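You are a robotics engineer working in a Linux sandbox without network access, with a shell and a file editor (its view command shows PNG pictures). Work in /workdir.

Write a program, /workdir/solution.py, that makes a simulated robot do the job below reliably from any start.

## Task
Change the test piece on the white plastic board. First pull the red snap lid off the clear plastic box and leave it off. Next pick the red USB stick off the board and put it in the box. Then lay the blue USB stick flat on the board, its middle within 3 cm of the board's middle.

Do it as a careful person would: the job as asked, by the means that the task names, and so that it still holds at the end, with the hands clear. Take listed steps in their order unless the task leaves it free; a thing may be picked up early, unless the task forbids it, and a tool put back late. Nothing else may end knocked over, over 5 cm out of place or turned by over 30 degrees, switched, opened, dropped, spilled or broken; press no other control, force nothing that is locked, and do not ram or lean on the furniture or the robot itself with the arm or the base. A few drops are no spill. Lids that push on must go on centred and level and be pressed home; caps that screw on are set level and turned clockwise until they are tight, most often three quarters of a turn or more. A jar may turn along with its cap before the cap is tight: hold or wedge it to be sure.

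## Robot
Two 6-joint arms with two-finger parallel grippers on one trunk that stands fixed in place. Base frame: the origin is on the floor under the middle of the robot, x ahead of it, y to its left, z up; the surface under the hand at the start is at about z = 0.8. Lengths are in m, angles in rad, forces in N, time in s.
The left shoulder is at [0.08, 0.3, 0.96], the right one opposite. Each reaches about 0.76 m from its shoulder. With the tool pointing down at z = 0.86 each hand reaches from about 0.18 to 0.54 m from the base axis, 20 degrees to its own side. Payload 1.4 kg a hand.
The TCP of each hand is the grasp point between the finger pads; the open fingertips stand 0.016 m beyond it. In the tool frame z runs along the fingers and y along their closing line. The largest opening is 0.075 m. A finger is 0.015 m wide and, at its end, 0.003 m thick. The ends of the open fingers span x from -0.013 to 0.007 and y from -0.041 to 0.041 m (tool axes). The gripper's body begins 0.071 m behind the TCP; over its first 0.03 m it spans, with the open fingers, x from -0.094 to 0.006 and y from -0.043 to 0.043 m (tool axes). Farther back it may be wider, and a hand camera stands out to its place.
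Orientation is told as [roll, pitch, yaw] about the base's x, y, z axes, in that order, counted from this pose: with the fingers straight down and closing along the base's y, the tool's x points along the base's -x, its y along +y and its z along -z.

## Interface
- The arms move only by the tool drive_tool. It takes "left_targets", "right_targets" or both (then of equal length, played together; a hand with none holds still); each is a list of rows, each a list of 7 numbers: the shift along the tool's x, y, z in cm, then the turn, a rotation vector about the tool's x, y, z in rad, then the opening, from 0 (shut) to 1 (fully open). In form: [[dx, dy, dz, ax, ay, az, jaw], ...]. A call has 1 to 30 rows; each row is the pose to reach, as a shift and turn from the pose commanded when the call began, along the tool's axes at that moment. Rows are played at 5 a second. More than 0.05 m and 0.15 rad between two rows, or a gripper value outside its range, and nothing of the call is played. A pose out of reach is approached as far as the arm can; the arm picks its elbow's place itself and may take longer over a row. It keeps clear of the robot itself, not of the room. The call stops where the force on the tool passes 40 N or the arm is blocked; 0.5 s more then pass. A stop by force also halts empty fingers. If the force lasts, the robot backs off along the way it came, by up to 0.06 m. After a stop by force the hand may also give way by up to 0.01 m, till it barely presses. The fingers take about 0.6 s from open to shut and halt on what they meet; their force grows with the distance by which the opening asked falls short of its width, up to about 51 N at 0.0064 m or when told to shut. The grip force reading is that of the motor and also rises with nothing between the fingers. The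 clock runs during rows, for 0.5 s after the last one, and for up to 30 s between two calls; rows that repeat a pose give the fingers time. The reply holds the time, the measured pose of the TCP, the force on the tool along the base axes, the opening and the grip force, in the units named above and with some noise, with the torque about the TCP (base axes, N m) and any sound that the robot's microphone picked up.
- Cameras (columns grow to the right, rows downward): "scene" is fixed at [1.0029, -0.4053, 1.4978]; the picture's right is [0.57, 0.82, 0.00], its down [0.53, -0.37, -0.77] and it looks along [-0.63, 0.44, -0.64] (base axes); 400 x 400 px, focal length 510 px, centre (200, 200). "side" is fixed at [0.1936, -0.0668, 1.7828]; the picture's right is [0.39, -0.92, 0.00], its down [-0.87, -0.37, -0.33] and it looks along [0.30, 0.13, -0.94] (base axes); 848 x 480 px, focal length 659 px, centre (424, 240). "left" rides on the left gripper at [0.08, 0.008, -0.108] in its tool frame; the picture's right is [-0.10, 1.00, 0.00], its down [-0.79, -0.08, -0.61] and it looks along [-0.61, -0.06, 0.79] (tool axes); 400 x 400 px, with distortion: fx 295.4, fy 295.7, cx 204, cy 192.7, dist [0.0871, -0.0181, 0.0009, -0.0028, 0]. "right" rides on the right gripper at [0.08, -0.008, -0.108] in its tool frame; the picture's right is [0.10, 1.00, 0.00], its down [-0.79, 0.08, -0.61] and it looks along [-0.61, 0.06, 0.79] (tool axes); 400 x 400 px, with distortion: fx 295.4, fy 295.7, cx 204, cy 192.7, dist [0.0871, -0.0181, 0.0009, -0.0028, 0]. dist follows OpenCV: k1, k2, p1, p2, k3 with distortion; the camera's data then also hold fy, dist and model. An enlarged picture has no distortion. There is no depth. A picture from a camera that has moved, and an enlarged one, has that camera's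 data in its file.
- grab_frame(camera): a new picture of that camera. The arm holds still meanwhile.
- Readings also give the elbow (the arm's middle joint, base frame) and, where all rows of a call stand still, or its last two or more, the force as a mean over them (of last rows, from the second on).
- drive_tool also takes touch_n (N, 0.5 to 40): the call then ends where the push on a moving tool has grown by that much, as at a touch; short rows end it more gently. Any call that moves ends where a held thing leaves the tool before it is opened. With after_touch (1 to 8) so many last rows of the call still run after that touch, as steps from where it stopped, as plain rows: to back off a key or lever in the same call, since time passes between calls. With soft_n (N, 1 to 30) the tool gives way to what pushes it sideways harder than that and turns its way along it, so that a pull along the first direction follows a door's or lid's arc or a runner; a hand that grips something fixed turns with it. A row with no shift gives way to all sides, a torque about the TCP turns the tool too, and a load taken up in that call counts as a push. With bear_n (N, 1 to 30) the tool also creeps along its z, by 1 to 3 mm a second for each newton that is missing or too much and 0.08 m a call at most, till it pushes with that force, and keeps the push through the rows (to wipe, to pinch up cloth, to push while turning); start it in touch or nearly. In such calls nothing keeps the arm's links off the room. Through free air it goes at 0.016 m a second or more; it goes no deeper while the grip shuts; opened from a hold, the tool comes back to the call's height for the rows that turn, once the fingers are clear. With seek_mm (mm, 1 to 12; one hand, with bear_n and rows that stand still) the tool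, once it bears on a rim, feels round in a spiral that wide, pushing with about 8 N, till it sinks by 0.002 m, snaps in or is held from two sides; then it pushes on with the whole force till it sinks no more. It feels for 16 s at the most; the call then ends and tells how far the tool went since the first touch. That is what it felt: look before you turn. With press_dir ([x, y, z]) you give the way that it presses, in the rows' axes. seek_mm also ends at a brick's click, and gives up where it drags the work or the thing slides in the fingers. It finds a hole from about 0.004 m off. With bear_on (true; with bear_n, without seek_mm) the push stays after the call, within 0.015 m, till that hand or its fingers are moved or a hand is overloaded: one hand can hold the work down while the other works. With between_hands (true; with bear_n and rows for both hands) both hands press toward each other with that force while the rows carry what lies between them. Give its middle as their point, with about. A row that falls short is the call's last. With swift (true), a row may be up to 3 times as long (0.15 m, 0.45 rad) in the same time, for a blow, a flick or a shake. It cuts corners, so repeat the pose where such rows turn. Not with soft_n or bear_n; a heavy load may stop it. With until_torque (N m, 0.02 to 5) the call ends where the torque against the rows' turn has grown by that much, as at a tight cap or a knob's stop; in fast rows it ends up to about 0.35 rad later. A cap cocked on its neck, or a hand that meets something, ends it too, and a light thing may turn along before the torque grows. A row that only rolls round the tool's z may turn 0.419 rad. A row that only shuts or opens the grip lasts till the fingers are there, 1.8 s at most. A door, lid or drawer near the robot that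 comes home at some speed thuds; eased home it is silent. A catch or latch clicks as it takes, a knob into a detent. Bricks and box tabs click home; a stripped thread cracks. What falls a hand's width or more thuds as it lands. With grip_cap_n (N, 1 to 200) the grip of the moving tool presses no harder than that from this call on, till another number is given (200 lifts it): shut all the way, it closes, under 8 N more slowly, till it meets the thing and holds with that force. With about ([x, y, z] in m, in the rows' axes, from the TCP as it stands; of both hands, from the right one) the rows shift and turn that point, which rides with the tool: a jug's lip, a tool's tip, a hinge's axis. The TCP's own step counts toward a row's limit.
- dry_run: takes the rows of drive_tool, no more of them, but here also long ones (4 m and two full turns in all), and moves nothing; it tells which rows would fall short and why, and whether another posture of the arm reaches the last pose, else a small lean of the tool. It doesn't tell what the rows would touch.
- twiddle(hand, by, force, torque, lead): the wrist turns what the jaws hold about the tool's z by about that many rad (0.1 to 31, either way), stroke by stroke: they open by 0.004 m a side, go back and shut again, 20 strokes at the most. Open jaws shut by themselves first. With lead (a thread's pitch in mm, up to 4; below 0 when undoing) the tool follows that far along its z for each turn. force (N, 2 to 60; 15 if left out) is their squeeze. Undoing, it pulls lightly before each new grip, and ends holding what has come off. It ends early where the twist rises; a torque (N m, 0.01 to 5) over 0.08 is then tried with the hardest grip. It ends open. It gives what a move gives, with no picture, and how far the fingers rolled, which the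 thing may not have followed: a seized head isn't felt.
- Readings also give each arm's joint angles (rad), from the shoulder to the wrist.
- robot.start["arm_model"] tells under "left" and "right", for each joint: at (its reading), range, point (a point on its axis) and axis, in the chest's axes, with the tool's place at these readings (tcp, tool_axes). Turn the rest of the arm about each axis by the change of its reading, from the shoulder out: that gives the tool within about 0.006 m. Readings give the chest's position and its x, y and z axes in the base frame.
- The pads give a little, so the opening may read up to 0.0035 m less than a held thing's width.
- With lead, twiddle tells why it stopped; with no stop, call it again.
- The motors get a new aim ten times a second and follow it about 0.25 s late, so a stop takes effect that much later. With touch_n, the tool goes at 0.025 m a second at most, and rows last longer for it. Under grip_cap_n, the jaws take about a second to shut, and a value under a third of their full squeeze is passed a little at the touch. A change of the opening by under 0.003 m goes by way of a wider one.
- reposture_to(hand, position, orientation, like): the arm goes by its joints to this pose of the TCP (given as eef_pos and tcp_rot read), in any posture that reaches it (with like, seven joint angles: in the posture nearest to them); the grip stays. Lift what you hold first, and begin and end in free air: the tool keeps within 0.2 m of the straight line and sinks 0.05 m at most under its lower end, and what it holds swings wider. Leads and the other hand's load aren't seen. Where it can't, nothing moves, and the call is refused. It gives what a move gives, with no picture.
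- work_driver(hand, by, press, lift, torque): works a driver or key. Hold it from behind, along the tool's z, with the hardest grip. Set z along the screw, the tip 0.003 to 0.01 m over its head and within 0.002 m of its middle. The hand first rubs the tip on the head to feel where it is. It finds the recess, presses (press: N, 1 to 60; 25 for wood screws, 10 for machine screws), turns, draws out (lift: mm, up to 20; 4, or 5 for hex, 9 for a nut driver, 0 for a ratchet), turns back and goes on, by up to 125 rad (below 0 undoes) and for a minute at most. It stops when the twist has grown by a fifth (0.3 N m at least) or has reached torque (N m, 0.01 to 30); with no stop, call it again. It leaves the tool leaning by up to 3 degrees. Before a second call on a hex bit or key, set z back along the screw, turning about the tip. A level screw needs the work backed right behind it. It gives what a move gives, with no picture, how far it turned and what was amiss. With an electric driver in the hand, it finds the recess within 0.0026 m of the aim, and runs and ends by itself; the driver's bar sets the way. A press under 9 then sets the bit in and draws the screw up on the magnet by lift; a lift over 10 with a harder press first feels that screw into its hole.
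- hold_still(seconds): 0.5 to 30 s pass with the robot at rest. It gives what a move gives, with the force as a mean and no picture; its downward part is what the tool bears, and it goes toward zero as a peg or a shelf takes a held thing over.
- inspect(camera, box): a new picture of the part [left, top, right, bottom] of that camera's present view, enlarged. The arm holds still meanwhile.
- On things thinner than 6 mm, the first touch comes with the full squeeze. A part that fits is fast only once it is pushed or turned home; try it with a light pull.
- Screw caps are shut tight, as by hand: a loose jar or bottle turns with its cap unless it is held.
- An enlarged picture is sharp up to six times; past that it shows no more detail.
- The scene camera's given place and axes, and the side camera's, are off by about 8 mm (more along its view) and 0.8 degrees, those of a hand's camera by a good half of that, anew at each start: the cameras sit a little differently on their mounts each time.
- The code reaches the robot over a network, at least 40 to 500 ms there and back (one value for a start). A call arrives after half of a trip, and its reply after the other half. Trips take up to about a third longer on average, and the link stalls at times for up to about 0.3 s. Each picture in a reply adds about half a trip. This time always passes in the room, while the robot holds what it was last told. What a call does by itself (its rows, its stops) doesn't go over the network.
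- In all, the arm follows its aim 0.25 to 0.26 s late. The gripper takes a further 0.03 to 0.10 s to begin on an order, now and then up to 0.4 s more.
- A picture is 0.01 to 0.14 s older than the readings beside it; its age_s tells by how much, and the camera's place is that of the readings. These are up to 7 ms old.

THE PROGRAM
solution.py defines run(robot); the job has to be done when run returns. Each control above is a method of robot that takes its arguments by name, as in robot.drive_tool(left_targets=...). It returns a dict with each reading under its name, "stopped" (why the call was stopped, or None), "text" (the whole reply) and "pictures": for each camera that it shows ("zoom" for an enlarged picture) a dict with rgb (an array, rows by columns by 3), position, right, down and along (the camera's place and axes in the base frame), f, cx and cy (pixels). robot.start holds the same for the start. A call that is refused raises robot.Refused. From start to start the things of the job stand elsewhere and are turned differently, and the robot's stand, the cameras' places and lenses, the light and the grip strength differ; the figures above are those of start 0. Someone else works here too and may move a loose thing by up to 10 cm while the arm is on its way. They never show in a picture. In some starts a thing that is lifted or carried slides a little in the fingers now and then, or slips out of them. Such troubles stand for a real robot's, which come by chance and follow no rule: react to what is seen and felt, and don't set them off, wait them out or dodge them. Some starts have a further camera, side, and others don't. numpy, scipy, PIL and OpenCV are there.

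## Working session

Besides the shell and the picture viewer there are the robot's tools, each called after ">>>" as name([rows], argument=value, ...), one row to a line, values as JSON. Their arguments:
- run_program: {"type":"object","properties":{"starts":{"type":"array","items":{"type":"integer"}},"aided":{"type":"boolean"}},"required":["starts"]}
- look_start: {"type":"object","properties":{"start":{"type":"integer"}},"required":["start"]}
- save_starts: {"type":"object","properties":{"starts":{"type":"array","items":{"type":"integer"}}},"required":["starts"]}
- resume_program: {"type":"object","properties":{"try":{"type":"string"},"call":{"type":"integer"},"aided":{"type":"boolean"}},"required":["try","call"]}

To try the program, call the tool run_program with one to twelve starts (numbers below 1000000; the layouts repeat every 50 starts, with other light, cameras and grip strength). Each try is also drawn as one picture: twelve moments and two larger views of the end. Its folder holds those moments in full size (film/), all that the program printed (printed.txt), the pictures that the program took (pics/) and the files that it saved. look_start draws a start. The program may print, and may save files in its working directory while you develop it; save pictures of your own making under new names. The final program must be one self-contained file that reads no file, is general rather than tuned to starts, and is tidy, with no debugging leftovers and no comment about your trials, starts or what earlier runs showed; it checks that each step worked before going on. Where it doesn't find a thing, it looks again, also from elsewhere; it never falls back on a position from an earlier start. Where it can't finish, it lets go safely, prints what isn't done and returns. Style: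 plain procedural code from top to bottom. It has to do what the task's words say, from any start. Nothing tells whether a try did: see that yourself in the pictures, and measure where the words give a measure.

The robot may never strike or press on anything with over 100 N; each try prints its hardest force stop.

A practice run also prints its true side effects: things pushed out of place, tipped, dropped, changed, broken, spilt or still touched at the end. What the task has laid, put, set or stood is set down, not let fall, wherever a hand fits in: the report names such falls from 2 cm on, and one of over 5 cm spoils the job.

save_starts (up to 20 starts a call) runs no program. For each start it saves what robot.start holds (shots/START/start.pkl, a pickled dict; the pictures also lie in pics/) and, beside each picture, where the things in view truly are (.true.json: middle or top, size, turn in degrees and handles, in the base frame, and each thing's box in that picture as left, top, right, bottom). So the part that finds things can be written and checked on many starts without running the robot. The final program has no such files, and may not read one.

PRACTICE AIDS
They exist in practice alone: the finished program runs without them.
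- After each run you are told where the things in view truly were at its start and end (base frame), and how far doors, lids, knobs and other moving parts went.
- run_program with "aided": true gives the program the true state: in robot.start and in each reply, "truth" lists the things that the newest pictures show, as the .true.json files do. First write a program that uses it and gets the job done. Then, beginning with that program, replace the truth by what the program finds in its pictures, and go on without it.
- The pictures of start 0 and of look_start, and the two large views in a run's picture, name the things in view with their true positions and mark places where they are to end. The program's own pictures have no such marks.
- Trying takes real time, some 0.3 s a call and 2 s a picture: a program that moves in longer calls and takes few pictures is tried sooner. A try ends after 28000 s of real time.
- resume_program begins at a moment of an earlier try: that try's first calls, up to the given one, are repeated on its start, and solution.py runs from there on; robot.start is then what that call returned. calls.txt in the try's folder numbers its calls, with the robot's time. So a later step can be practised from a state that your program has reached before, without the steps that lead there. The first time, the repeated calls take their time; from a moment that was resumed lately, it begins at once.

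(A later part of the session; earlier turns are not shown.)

>>> run_program(starts=[6,26,3,12], aided=true)

```text
start 6: the program ran to its end; ended at 286 s after 189 calls; force stops 0; side effects: none; picture: runs/018_start6/film.png
truly, at the start (base frame, m): sample box middle [0.422, -0.17, 0.83], turned -90.0 degrees; usb stick middle [0.405, 0.102, 0.817], turned -150.0 degrees; usb stick middle [0.354, -0.229, 0.804], turned -90.0 degrees; white plastic board middle [0.451, 0.163, 0.806], turned -150.0 degrees; lid middle [0.422, -0.17, 0.859], turned -90.0 degrees; camera target plate middle [0.265, 0.215, 0.813], turned -151.0 degrees; usb stick middle [0.612, -0.35, 0.804], turned -94.0 degrees; usb stick middle [0.617, -0.455, 0.804], turned -87.0 degrees; usb stick middle [0.667, -0.355, 0.804], turned -85.0 degrees; usb stick middle [0.672, -0.45, 0.804], turned -96.0 degrees; dowel pin middle [0.714, -0.211, 0.829], turned -90.0 degrees; usb stick middle [0.722, -0.35, 0.804], turned -102.0 degrees; dowel pin middle [0.714, -0.159, 0.829], turned -90.0 degrees; red test lead middle [0.745, 0.244, 0.803]; pin stand middle [0.74, -0.185, 0.809], turned -90.0 degrees; dowel pin middle [0.766, -0.211, 0.829], turned -90.0 degrees
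truly, at the end (base frame, m): sample box middle [0.435, -0.175, 0.83], turned -91.0 degrees; usb stick middle [0.432, -0.153, 0.808], turned -90.0 degrees; usb stick middle [0.456, 0.166, 0.817], turned -144.0 degrees; white plastic board middle [0.451, 0.163, 0.806], turned -150.0 degrees; lid middle [0.404, -0.422, 0.813], turned -105.0 degrees; camera target plate middle [0.265, 0.215, 0.813], turned -151.0 degrees; usb stick middle [0.617, -0.455, 0.804], turned -87.0 degrees; usb stick middle [0.612, -0.35, 0.804], turned -94.0 degrees
truly, parts that move: bench scale tare button slides from 0 (shut) to 2 (open) mm: -0 at the start, -0 to -0 on the way, -0 at the end
66.7 ['open_box', 'pull_lid'] None heard: pop
Done.
time 285.3 calls 189 pics 32 {'left': array([-2.,  1.,  6.]), 'right': array([ 8.,  2., -6.])}

start 26: the program ran to its end; ended at 447 s after 279 calls; force stops 0; side effects: none; picture: runs/018_start26/film.png
truly, at the start (base frame, m): sample box middle [0.55, -0.282, 0.83], turned -90.0 degrees; usb stick middle [0.398, 0.099, 0.817], turned 148.0 degrees; usb stick middle [0.383, -0.243, 0.804], turned -90.0 degrees; white plastic board middle [0.473, 0.088, 0.806], turned 148.0 degrees; camera target plate middle [0.43, 0.277, 0.813], turned 147.0 degrees; red test lead middle [0.795, 0.194, 0.803]; lid middle [0.55, -0.282, 0.859], turned -90.0 degrees
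truly, at the end (base frame, m): sample box middle [0.537, -0.282, 0.83], turned -91.0 degrees; usb stick middle [0.538, -0.273, 0.808], turned -103.0 degrees; usb stick middle [0.469, 0.076, 0.817], turned 86.0 degrees; white plastic board middle [0.473, 0.088, 0.806], turned 148.0 degrees; lid middle [0.407, -0.532, 0.813], turned -106.0 degrees; camera target plate middle [0.43, 0.276, 0.813], turned 147.0 degrees
75.3 ['open_box', 'pull_lid'] None heard: pop
Done.
time 446.7 calls 279 pics 45 {'left': array([-5., -1.,  4.]), 'right': array([-2.,  2.,  4.])}

start 3: the program ran to its end; ended at 484 s after 290 calls; force stops 0; side effects: none; picture: runs/018_start3/film.png
truly, at the start (base frame, m): sample box middle [0.468, -0.17, 0.83], turned -90.0 degrees; usb stick middle [0.385, 0.232, 0.817], turned 101.0 degrees; usb stick middle [0.358, -0.241, 0.804], turned -90.0 degrees; white plastic board middle [0.428, 0.169, 0.806], turned 101.0 degrees; lid middle [0.468, -0.17, 0.859], turned -90.0 degrees; camera target plate middle [0.536, 0.329, 0.813], turned 100.0 degrees; usb stick middle [0.658, -0.35, 0.804], turned -94.0 degrees; usb stick middle [0.663, -0.455, 0.804], turned -87.0 degrees; usb stick middle [0.713, -0.355, 0.804], turned -85.0 degrees; dowel pin middle [0.714, -0.211, 0.829], turned -90.0 degrees; dowel pin middle [0.714, -0.159, 0.829], turned -90.0 degrees; red test lead middle [0.745, 0.244, 0.803]; usb stick middle [0.718, -0.45, 0.804], turned -96.0 degrees; pin stand middle [0.74, -0.185, 0.809], turned -90.0 degrees; usb stick middle [0.768, -0.35, 0.804], turned -102.0 degrees; dowel pin middle [0.766, -0.211, 0.829], turned -90.0 degrees
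truly, at the end (base frame, m): sample box middle [0.475, -0.172, 0.83], turned -89.0 degrees; usb stick middle [0.476, -0.154, 0.808], turned -90.0 degrees; usb stick middle [0.421, 0.159, 0.817], turned 91.0 degrees; white plastic board middle [0.428, 0.169, 0.806], turned 101.0 degrees; lid middle [0.406, -0.423, 0.813], turned -105.0 degrees; camera target plate middle [0.537, 0.329, 0.813], turned 100.0 degrees; usb stick middle [0.663, -0.455, 0.804], turned -87.0 degrees
79.3 ['open_box', 'pull_lid'] None heard: pop
Done.
time 482.8 calls 290 pics 49 {'left': array([-4., -3.,  0.]), 'right': array([-0., -3.,  2.])}

start 12: the program ran to its end; ended at 462 s after 258 calls; force stops 0; side effects: none; picture: runs/018_start12/film.png
truly, at the start (base frame, m): sample box middle [0.592, -0.17, 0.83], turned -90.0 degrees; usb stick middle [0.454, 0.199, 0.817], turned 91.0 degrees; usb stick middle [0.409, -0.256, 0.804], turned -90.0 degrees; white plastic board middle [0.486, 0.13, 0.806], turned 91.0 degrees; lid middle [0.592, -0.17, 0.859], turned -90.0 degrees; camera target plate middle [0.62, 0.269, 0.813], turned 91.0 degrees; dowel pin middle [0.764, -0.211, 0.829], turned -90.0 degrees; dowel pin middle [0.764, -0.159, 0.829], turned -90.0 degrees; usb stick middle [0.782, -0.35, 0.804], turned -94.0 degrees; red test lead middle [0.795, 0.244, 0.803]; pin stand middle [0.79, -0.185, 0.809], turned -90.0 degrees; usb stick middle [0.787, -0.455, 0.804], turned -87.0 degrees; dowel pin middle [0.816, -0.211, 0.829], turned -90.0 degrees; dowel pin middle [0.816, -0.159, 0.829], turned -90.0 degrees
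truly, at the end (base frame, m): sample box middle [0.57, -0.168, 0.83], turned -94.0 degrees; usb stick middle [0.573, -0.163, 0.808], turned -119.0 degrees; usb stick middle [0.483, 0.129, 0.817], turned -150.0 degrees; white plastic board middle [0.486, 0.13, 0.806], turned 91.0 degrees; lid middle [0.424, -0.445, 0.813], turned -107.0 degrees
truly, parts that move: bench scale tare button slides from 0 (shut) to 2 (open) mm: -0 at the start, -0 to -0 on the way, -0 at the end
74.2 ['open_box', 'pull_lid'] None heard: pop
Done.
time 461.1 calls 258 pics 46 {'left': array([-7., -0.,  9.]), 'right': array([ 2., -1., -3.])}
```

```bash
cd /workdir && cut -c1-210 runs/018_start3/trace.txt | grep -v "^ *[0-9.]* *search" | sed 's/  */ /g' | head -150
```

```text
 0.0 >find_workplace
 12.8 pic 0 side call 7 sam[0.468,-0.17,0.83]-90 usb[0.385,0.232,0.817]101 usb[0.358,-0.241,0.804]-90 lid[0.468,-0.17,0.859]-90
 12.8 pic 1 scene call 8 sam[0.468,-0.17,0.83]-90 usb[0.385,0.232,0.817]101 usb[0.358,-0.241,0.804]-90 lid[0.468,-0.17,0.859]-90
 12.8 find_board pic <0.393 0.234 0.813 h-168 t0> = [[1.803 <0.438 0.166 0.813 h11 t0>]]
 12.8 find_board pic <0.393 0.234 0.813 h-168 t0> = [[0.931 <0.410 0.168 0.813 h11 t0>]]
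 12.8 find_workplace = True
 12.8 >take_lid_off
 12.8 >lift_closed_box
 12.8 pic 2 side call 9 sam[0.468,-0.17,0.83]-90 usb[0.385,0.232,0.817]101 usb[0.358,-0.241,0.804]-90 lid[0.468,-0.17,0.859]-90
 12.8 pic 3 scene call 10 sam[0.468,-0.17,0.83]-90 usb[0.385,0.232,0.817]101 usb[0.358,-0.241,0.804]-90 lid[0.468,-0.17,0.859]-90
 12.8 find_lids pic = [[0.867 <0.478 -0.173 0.800 h0 t0>]]
 12.8 find_lids pic = [[0.983 <0.446 -0.175 0.800 h-1 t0>]]
 19.5 gap right 0.04 call 11 <0.273 -0.551 0.993 h-5 t6> ['lift_closed_box', 'set_jaw']
 19.5 pic 4 right call 12 <0.273 -0.551 0.993 h-5 t6> sam[0.468,-0.17,0.83]-90 usb[0.385,0.232,0.817]101 usb[0.358,-0.241,0.804]-90 lid[0.468,-0.17,0.859]-90
 19.5 >approach right <0.446 -0.175 0.800 h-1 t0> [0.060 0.025]
 24.4 pic 5 right call 14 <0.430 -0.203 0.994 h-35 t4> sam[0.468,-0.17,0.83]-90 usb[0.385,0.232,0.817]101 usb[0.358,-0.241,0.804]-90 lid[0.468,-0.17,0.859]-90
 24.4 find_lids pic = [[0.963 <0.480 -0.153 0.802 h-2 t4>]]
 27.6 pic 6 right call 16 <0.432 -0.124 0.943 h-56 t4> sam[0.468,-0.17,0.83]-90 usb[0.385,0.232,0.817]101 usb[0.358,-0.241,0.804]-90 lid[0.468,-0.17,0.859]-90
 27.6 find_lids pic = [[1.000 <0.472 -0.152 0.798 h-2 t4>] [0.283 <0.437 -0.116 0.799 h88 t5>]]
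 32.0 pic 7 right call 20 <0.425 -0.125 0.904 h-7 t4> sam[0.468,-0.17,0.83]-90 usb[0.385,0.232,0.817]101 usb[0.358,-0.241,0.804]-90 lid[0.468,-0.17,0.859]-90
 32.0 find_lids pic = [[1.000 <0.470 -0.155 0.800 h-2 t4>] [0.400 <0.506 -0.125 0.807 h88 t1>]]
 33.7 approach = [<0.470 -0.155 0.800 h-2 t4> <0.423 -0.127 0.881 h-17 t4>]
 43.2 lower right <0.423 -0.127 0.881 h-17 t4> 0.008 0.025 = -0.000
 44.7 gap right 0.011 call 32 <0.428 -0.128 0.882 h-33 t7> ['lift_closed_box', 'set_jaw']
 51.3 >grip_underside
 57.8 pic 8 left call 38 <0.423 0.102 1.034 h-90 t74> sam[0.423,-0.042,0.918]-92 usb[0.385,0.232,0.817]101 usb[0.358,-0.241,0.804]-90 lid[0.425,-0.063,0.938]-92
 57.8 underside [ -3.6 145.6 7.4 5.3 -3.1 2.2] q=0.95
 61.1 pic 9 left call 40 <0.423 0.059 0.983 h-93 t80> sam[0.423,-0.042,0.918]-92 usb[0.385,0.232,0.817]101 usb[0.358,-0.241,0.804]-90 lid[0.425,-0.063,0.938]-92
 61.1 underside [-0.9 80.2 9. -0.7 -1.5 0.3] q=0.94
 63.8 pic 10 left call 42 <0.421 0.038 0.951 h-94 t80> sam[0.423,-0.042,0.918]-92 usb[0.385,0.232,0.817]101 usb[0.358,-0.241,0.804]-90 lid[0.425,-0.064,0.938]-92
 63.8 underside [-3.7 42.8 3.4 0. 1. -0.3] q=0.95
 65.4 pic 11 left call 44 <0.423 0.039 0.944 h-94 t80> sam[0.423,-0.042,0.918]-92 usb[0.385,0.232,0.817]101 usb[0.358,-0.241,0.804]-90 lid[0.425,-0.064,0.938]-92
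 65.4 underside [-2.5 37.8 -1.1 0.4 1.2 -0.4] q=0.97
 67.0 pic 12 left call 46 <0.424 0.040 0.946 h-93 t80> sam[0.423,-0.042,0.918]-92 usb[0.385,0.232,0.817]101 usb[0.358,-0.241,0.804]-90 lid[0.425,-0.064,0.938]-92
 67.0 underside [-2. 38.9 -0.1 0.4 -0.4 0. ] q=0.94
 68.4 pic 13 left call 48 <0.428 0.042 0.949 h-92 t80> sam[0.423,-0.042,0.918]-92 usb[0.385,0.232,0.817]101 usb[0.358,-0.241,0.804]-90 lid[0.425,-0.064,0.938]-92
 68.4 underside [ 2.5 43.3 0. -0.5 -0.4 0. ] q=0.95
 72.5 pic 14 left call 51 <0.426 0.013 0.923 h-92 t80> sam[0.425,-0.046,0.917]-92 usb[0.385,0.232,0.817]101 usb[0.358,-0.241,0.804]-90 lid[0.427,-0.068,0.937]-92
 72.5 underside [ 0.7 10.8 0.8 1.6 0.2 1.3] q=0.98
 74.1 pic 15 left call 53 <0.426 0.006 0.915 h-93 t81> sam[0.425,-0.046,0.917]-92 usb[0.385,0.232,0.817]101 usb[0.358,-0.241,0.804]-90 lid[0.427,-0.068,0.937]-92
 74.1 underside [1. 3.9 1. 1.4 0.6 0.4] q=0.86
 75.5 pic 16 left call 55 <0.425 0.004 0.909 h-94 t83> sam[0.425,-0.047,0.917]-92 usb[0.385,0.232,0.817]101 usb[0.358,-0.241,0.804]-90 lid[0.427,-0.068,0.937]-92
 75.5 underside [-0.5 -4.8 -1.9 -1.6 0.1 -0.2] q=1.00
 77.5 gap left 0.0718 call 56 <0.426 0.004 0.910 h-93 t83> ['grip_underside', 'set_jaw']
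 77.5 >pull_lid
 79.3 !! 58 ['take_lid_off', 'open_box', 'pull_lid'] None heard: pop
 80.5 pull_lid = True
 80.5 >lay_lid_aside
 85.3 >set_down right <0.370 -0.377 0.839 h0 t0> 0.040
 98.8 lower right <0.370 -0.377 0.839 h0 t0> 0.008 0.030 = -0.007
 100.3 gap right 0.0397 call 73 <0.366 -0.378 0.833 h123 t2> ['set_down', 'set_jaw']
 106.2 set_down = True
 106.2 >hand_over_box
 107.8 gap right 0.0498 call 77 <0.363 -0.376 0.940 h24 t1> ['hand_over_box', 'set_jaw']
 118.9 gap right 0.0067 call 83 <0.383 -0.048 0.948 h82 t50> ['hand_over_box', 'set_jaw']
 118.9 >withdraw_left
 120.2 gap left 0.075 call 84 <0.427 0.013 0.900 h-93 t83> ['withdraw_left', 'set_jaw']
 130.0 >stand_box <-0.040 0.000 0.060 h-90 t4>
 130.0 sticks pic blue = [[1.000 <0.368 -0.249 0.800 h-0 t0>]]
 130.0 sticks pic blue = []
 130.0 sticks pic blue = []
 135.7 >set_down right <0.430 -0.154 0.860 h-92 t4> 0.030
 146.8 lower right <0.430 -0.154 0.860 h-92 t4> 0.008 0.030 = 0.004
 148.4 gap right 0.0298 call 99 <0.430 -0.153 0.859 h-85 t5> ['set_down', 'set_jaw']
 153.3 set_down = True
 158.1 pic 17 side call 104 sam[0.477,-0.171,0.83]-90 usb[0.385,0.232,0.817]101 usb[0.358,-0.241,0.804]-90 lid[0.406,-0.423,0.813]-105
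 158.1 pic 18 scene call 105 sam[0.477,-0.171,0.83]-90 usb[0.385,0.232,0.817]101 usb[0.358,-0.241,0.804]-90 lid[0.406,-0.423,0.813]-105
 158.1 find_open_box pic <0.470 -0.155 0.800 h-2 t0> 0.130 30 = [[1.014 <0.485 -0.176 0.800 h3 t0>]]
 158.1 find_open_box pic <0.470 -0.155 0.800 h-2 t0> 0.130 30 = [[1.052 <0.454 -0.177 0.800 h-0 t0>]]
 158.1 take_lid_off = True
 158.1 >put_red_in_box
 158.1 pic 19 side call 106 sam[0.477,-0.171,0.83]-90 usb[0.385,0.232,0.817]101 usb[0.358,-0.241,0.804]-90 lid[0.406,-0.423,0.813]-105
 158.1 pic 20 scene call 107 sam[0.477,-0.171,0.83]-90 usb[0.385,0.232,0.817]101 usb[0.358,-0.241,0.804]-90 lid[0.406,-0.423,0.813]-105
 158.1 find_open_box pic <0.470 -0.155 0.800 h-2 t0> 0.130 30 = [[1.008 <0.485 -0.176 0.800 h3 t0>]]
 158.1 find_open_box pic <0.470 -0.155 0.800 h-2 t0> 0.130 30 = [[1.051 <0.454 -0.177 0.800 h-1 t0>]]
 158.1 sticks pic red = [[0.913 <0.393 0.234 0.813 h-169 t0>]]
 158.1 sticks pic red = [[0.891 <0.366 0.236 0.813 h-169 t0>]]
 158.1 >carry red <0.393 0.234 0.813 h-169 t0> [..] [pic pic]
 158.1 >pick left red <0.393 0.234 0.813 h-169 t0>
 165.2 gap left 0.04 call 108 <0.273 0.551 0.984 h-25 t6> ['pick', 'set_jaw']
 165.2 >approach left <0.393 0.234 0.813 h-169 t0> [0.070 0.025]
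 169.1 pic 21 left call 110 <0.375 0.331 0.982 h-79 t21> sam[0.477,-0.171,0.83]-90 usb[0.385,0.232,0.817]101 usb[0.358,-0.241,0.804]-90 lid[0.406,-0.423,0.813]-105
 169.1 sticks pic red = [[0.826 <0.381 0.233 0.816 h-170 t0>]]
 174.8 pic 22 left call 113 <0.382 0.232 0.902 h-80 t22> sam[0.477,-0.171,0.83]-90 usb[0.385,0.232,0.817]101 usb[0.358,-0.241,0.804]-90 lid[0.406,-0.423,0.813]-105
 174.8 sticks pic red = [[0.804 <0.384 0.234 0.814 h-170 t1>]]
 180.2 pic 23 left call 117 <0.382 0.235 0.853 h-82 t22> sam[0.477,-0.171,0.83]-90 usb[0.385,0.232,0.817]101 usb[0.358,-0.241,0.804]-90 lid[0.406,-0.423,0.813]-105
 180.2 sticks pic red = [[0.761 <0.384 0.236 0.813 h-170 t0>] [0.739 <0.385 0.235 0.813 h-170 t1>]]
 184.9 approach = [<0.384 0.236 0.813 h-170 t0> <0.384 0.235 0.830 h-79 t22>]
 193.3 lower left <0.384 0.235 0.830 h-79 t22> 0.008 0.030 = -0.001
 194.9 gap left 0.0182 call 129 <0.383 0.235 0.829 h-83 t21> ['pick', 'set_jaw']
 198.5 pick = <0.384 0.236 0.813 h-170 t0>
 198.5 >put_in_box left
 198.5 >approach left <0.454 -0.177 0.800 h-1 t0> [0.075]
 203.0 pic 24 left call 133 <0.428 -0.048 0.951 h-75 t34> sam[0.477,-0.171,0.83]-90 usb[0.429,-0.056,0.938]102 usb[0.358,-0.241,0.804]-90 lid[0.406,-0.423,0.813]-105
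 203.0 find_open_box pic <0.454 -0.177 0.800 h-1 t0> 0.120 30 = [[1.000 <0.474 -0.183 0.801 h-2 t3>]]
 203.0 put_in_box = False
 203.0 relay_spot [pic pic] = <0.360 0.040 0.813 h0 t0>
 208.8 >set_down left <0.360 0.040 0.830 h0 t22> 0.029
 219.1 lower left <0.360 0.040 0.830 h0 t22> 0.008 0.030 = 0.001
 220.4 gap left 0.0293 call 144 <0.361 0.039 0.830 h0 t22> ['set_down', 'set_jaw']
 226.4 set_down = True
 226.4 carry = False
 231.9 pic 25 side call 149 sam[0.477,-0.171,0.83]-90 usb[0.366,0.04,0.817]-179 usb[0.358,-0.241,0.804]-90 lid[0.406,-0.423,0.813]-105
 231.9 pic 26 scene call 150 sam[0.477,-0.171,0.83]-90 usb[0.366,0.04,0.817]-179 usb[0.358,-0.241,0.804]-90 lid[0.406,-0.423,0.813]-105
 231.9 find_open_box pic <0.454 -0.177 0.800 h-1 t0> 0.130 30 = [[1.006 <0.485 -0.176 0.800 h3 t0>]]
 231.9 find_open_box pic <0.454 -0.177 0.800 h-1 t0> 0.130 30 = [[1.056 <0.454 -0.177 0.800 h-0 t0>]]
 231.9 sticks pic red = [[0.870 <0.370 0.037 0.813 h-90 t0>]]
 231.9 sticks pic red = [[1.000 <0.341 0.038 0.813 h-89 t0>]]
 231.9 >carry red <0.341 0.038 0.813 h-89 t0> [..] [pic pic]
 231.9 >pick right red <0.341 0.038 0.813 h-89 t0>
 238.0 gap right 0.0397 call 151 <0.271 -0.552 0.989 h5 t5> ['pick', 'set_jaw']
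 238.0 >approach right <0.341 0.038 0.813 h-89 t0> [0.070 0.025]
 244.2 pic 27 right call 153 <0.250 0.036 0.987 h3 t22> sam[0.477,-0.171,0.83]-90 usb[0.366,0.04,0.817]-179 usb[0.358,-0.241,0.804]-90
 244.2 sticks pic red = [[0.826 <0.359 0.071 0.820 h-91 t0>]]
 250.2 pic 28 right call 156 <0.360 0.071 0.907 h-0 t22> sam[0.477,-0.171,0.83]-90 usb[0.366,0.04,0.817]-179 usb[0.358,-0.241,0.804]-90
 250.2 sticks pic red = [[0.717 <0.356 0.063 0.821 h-92 t1>] [0.717 <0.355 0.063 0.821 h-92 t1>]]
 256.3 pic 29 right call 160 <0.355 0.062 0.862 h-1 t22> sam[0.477,-0.171,0.83]-90 usb[0.318,0.097,0.817]178 usb[0.358,-0.241,0.804]-90
 256.3 sticks pic red = [[0.523 <0.305 0.116 0.829 h-92 t1>] [0.523 <0.305 0.116 0.829 h-92 t1>]]
 264.2 pic 30 right call 164 <0.262 0.070 0.989 h0 t23> sam[0.477,-0.171,0.83]-90 usb[0.318,0.097,0.817]178 usb[0.358,-0.241,0.804]-90
 264.2 sticks pic red = [[0.761 <0.307 0.129 0.829 h-92 t1>] [0.761 <0.308 0.129 0.828 h-92 t1>]]
 269.6 pic 31 right call 167 <0.308 0.129 0.914 h-3 t23> sam[0.477,-0.171,0.83]-90 usb[0.318,0.097,0.817]178 usb[0.358,-0.241,0.804]-90
 269.6 sticks pic red = [[0.826 <0.304 0.123 0.823 h-93 t1>]]
 274.4 pic 32 right call 170 <0.303 0.123 0.864 h-3 t23> sam[0.477,-0.171,0.83]-90 usb[0.318,0.097,0.817]178 usb[0.358,-0.241,0.804]-90
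 274.4 sticks pic red = [[0.761 <0.303 0.120 0.820 h-94 t1>] [0.804 <0.303 0.120 0.820 h-94 t0>]]
 277.2 approach = [<0.303 0.120 0.820 h-94 t0> <0.303 0.120 0.837 h-2 t22>]
 284.8 lower right <0.303 0.120 0.837 h-2 t22> 0.008 0.030 = 0.004
 286.3 gap right 0.0186 call 180 <0.304 0.120 0.841 h3 t23> ['pick', 'set_jaw']
 289.8 pick = <0.303 0.120 0.820 h-94 t0>
 289.8 >put_in_box right
 289.8 >approach right <0.454 -0.177 0.800 h-0 t0> [0.075]
 294.5 pic 33 right call 184 <0.453 -0.270 0.965 h93 t22> sam[0.477,-0.171,0.83]-90 usb[0.452,-0.266,0.947]-88 usb[0.358,-0.241,0.804]-90 lid[0.406,-0.423,0.813]-105
 294.5 find_open_box pic <0.454 -0.177 0.800 h-0 t0> 0.120 30 = [[0.714 <0.491 -0.162 0.799 h-1 t4>]]
 300.4 pic 34 right call 188 <0.492 -0.163 0.893 h87 t26> sam[0.477,-0.171,0.83]-90 usb[0.492,-0.165,0.874]-89 usb[0.358,-0.241,0.804]-90 lid[0.406,-0.423,0.813]-105
 300.4 find_open_box pic <0.491 -0.162 0.799 h-1 t4> 0.120 30 = [[0.838 <0.477 -0.149 0.798 h-1 t5>]]
 304.4 approach = [<0.477 -0.149 0.798 h-1 t5> <0.476 -0.150 0.818 h73 t25>]
 304.4 >set_down right <0.476 -0.150 0.818 h73 t25> 0.029
 314.9 lower right <0.476 -0.150 0.818 h73 t25> 0.008 0.030 = 0.009
 316.4 gap right 0.0294 call 201 <0.479 -0.149 0.826 h68 t26> ['set_down', 'set_jaw']
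 322.7 set_down = True
 322.7 put_in_box = True
 322.7 carry = True
 327.7 pic 35 side call 206 sam[0.475,-0.172,0.83]-89 usb[0.476,-0.154,0.808]-90 usb[0.358,-0.241,0.804]-90 lid[0.406,-0.423,0.813]-105
 327.7 pic 36 scene call 207 sam[0.475,-0.172,0.83]-89 usb[0.476,-0.154,0.808]-90 usb[0.358,-0.241,0.804]-90 lid[0.406,-0.423,0.813]-105
 327.7 find_open_box pic <0.454 -0.177 0.800 h-0 t0> 0.130 30 = [[1.069 <0.483 -0.176 0.800 h3 t0>]]
 327.7 find_open_box pic <0.454 -0.177 0.800 h-0 t0> 0.130 30 = [[1.060 <0.452 -0.178 0.800 h0 t0>]]
 327.7 sticks pic red = [[1.000 <0.487 -0.162 0.800 h-1 t0>]]
 327.7 sticks pic red = [[1.000 <0.453 -0.166 0.800 h-0 t0>]]
 327.7 find_open_box pic <0.483 -0.176 0.800 h3 t0> 0.130 30 = [[0.984 <0.483 -0.176 0.800 h3 t0>]]
 327.7 sticks pic red = [[1.000 <0.487 -0.162 0.800 h-1 t0>]]
 327.7 find_open_box pic <0.483 -0.176 0.800 h3 t0> 0.130 30 = [[1.053 <0.452 -0.178 0.800 h0 t0>]]
```

View /workdir/runs/018_start3/film.png

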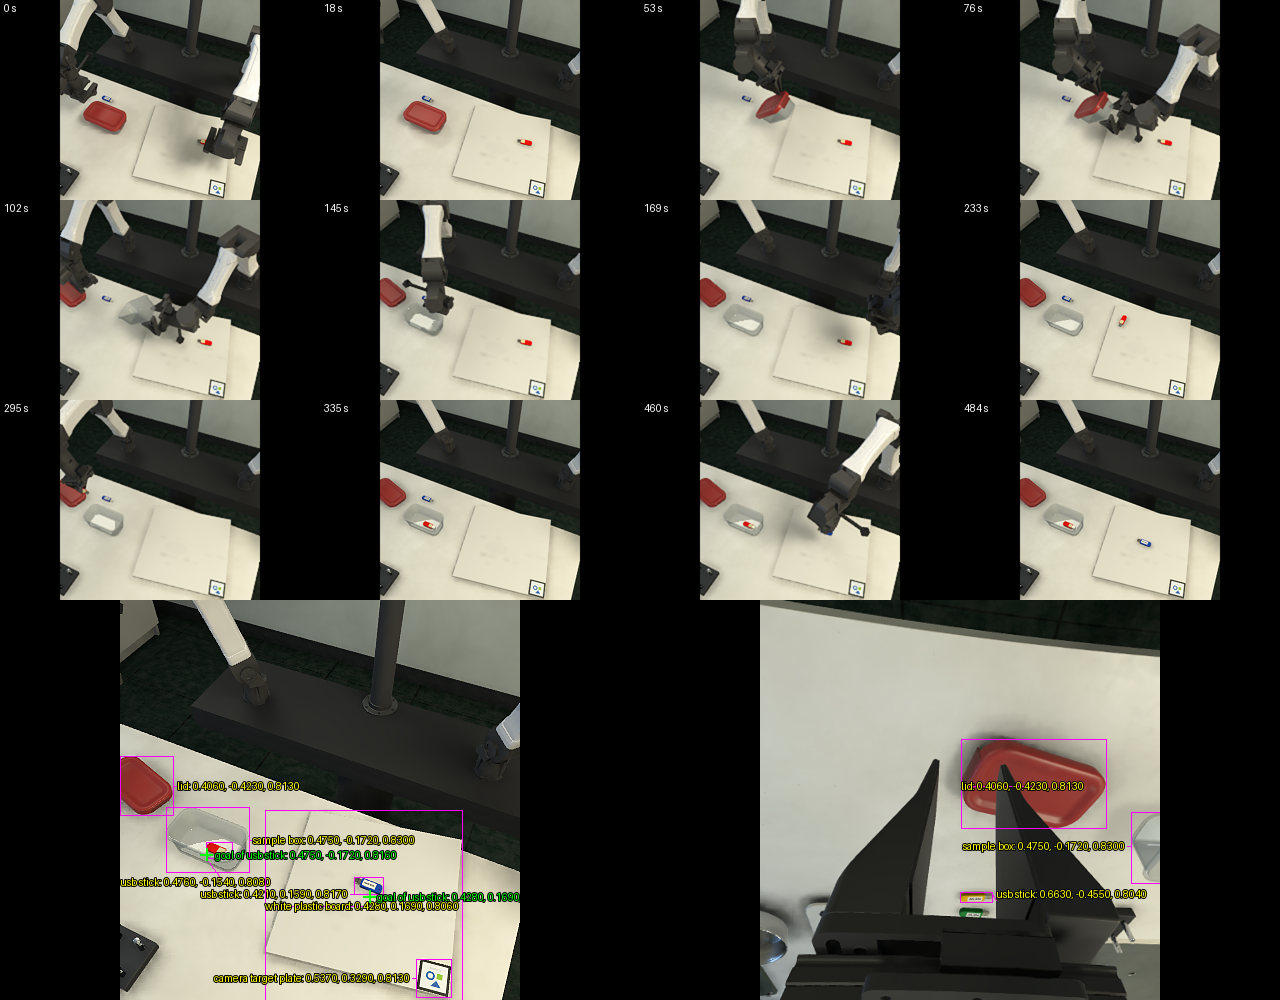

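```bash
cd /workdir; ls -la runs/018_start3 | head -20; tail -3 runs/018_start3/calls.txt | cut -c1-200; du -sh runs; df -h . | tail -1
```

```text
total 33256
drwxr-xr-x  4 agent agent     4096 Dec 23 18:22 .
drwxr-xr-x 25 agent agent     4096 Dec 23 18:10 ..
-rw-r--r--  1 agent agent     6485 Jan  1  1970 calls.txt
drwxr-xr-x  2 agent agent     4096 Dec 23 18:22 film
-rw-r--r--  1 agent agent   954740 Jan  1  1970 film.png
-rw-r--r--  1 agent agent 32987355 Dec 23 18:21 log.pkl
drwxr-xr-x  2 agent agent     4096 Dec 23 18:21 pics
-rw-r--r--  1 agent agent      147 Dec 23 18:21 printed.txt
-rw-r--r--  1 agent agent    54216 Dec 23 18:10 solution.py
-rw-r--r--  1 agent agent    19941 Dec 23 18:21 trace.txt
288 482.8 s drive_tool
289 483.0 s grab_frame
290 483.6 s grab_frame
553M	runs
/dev/vda        252G  2.3G   79G   3% /
```

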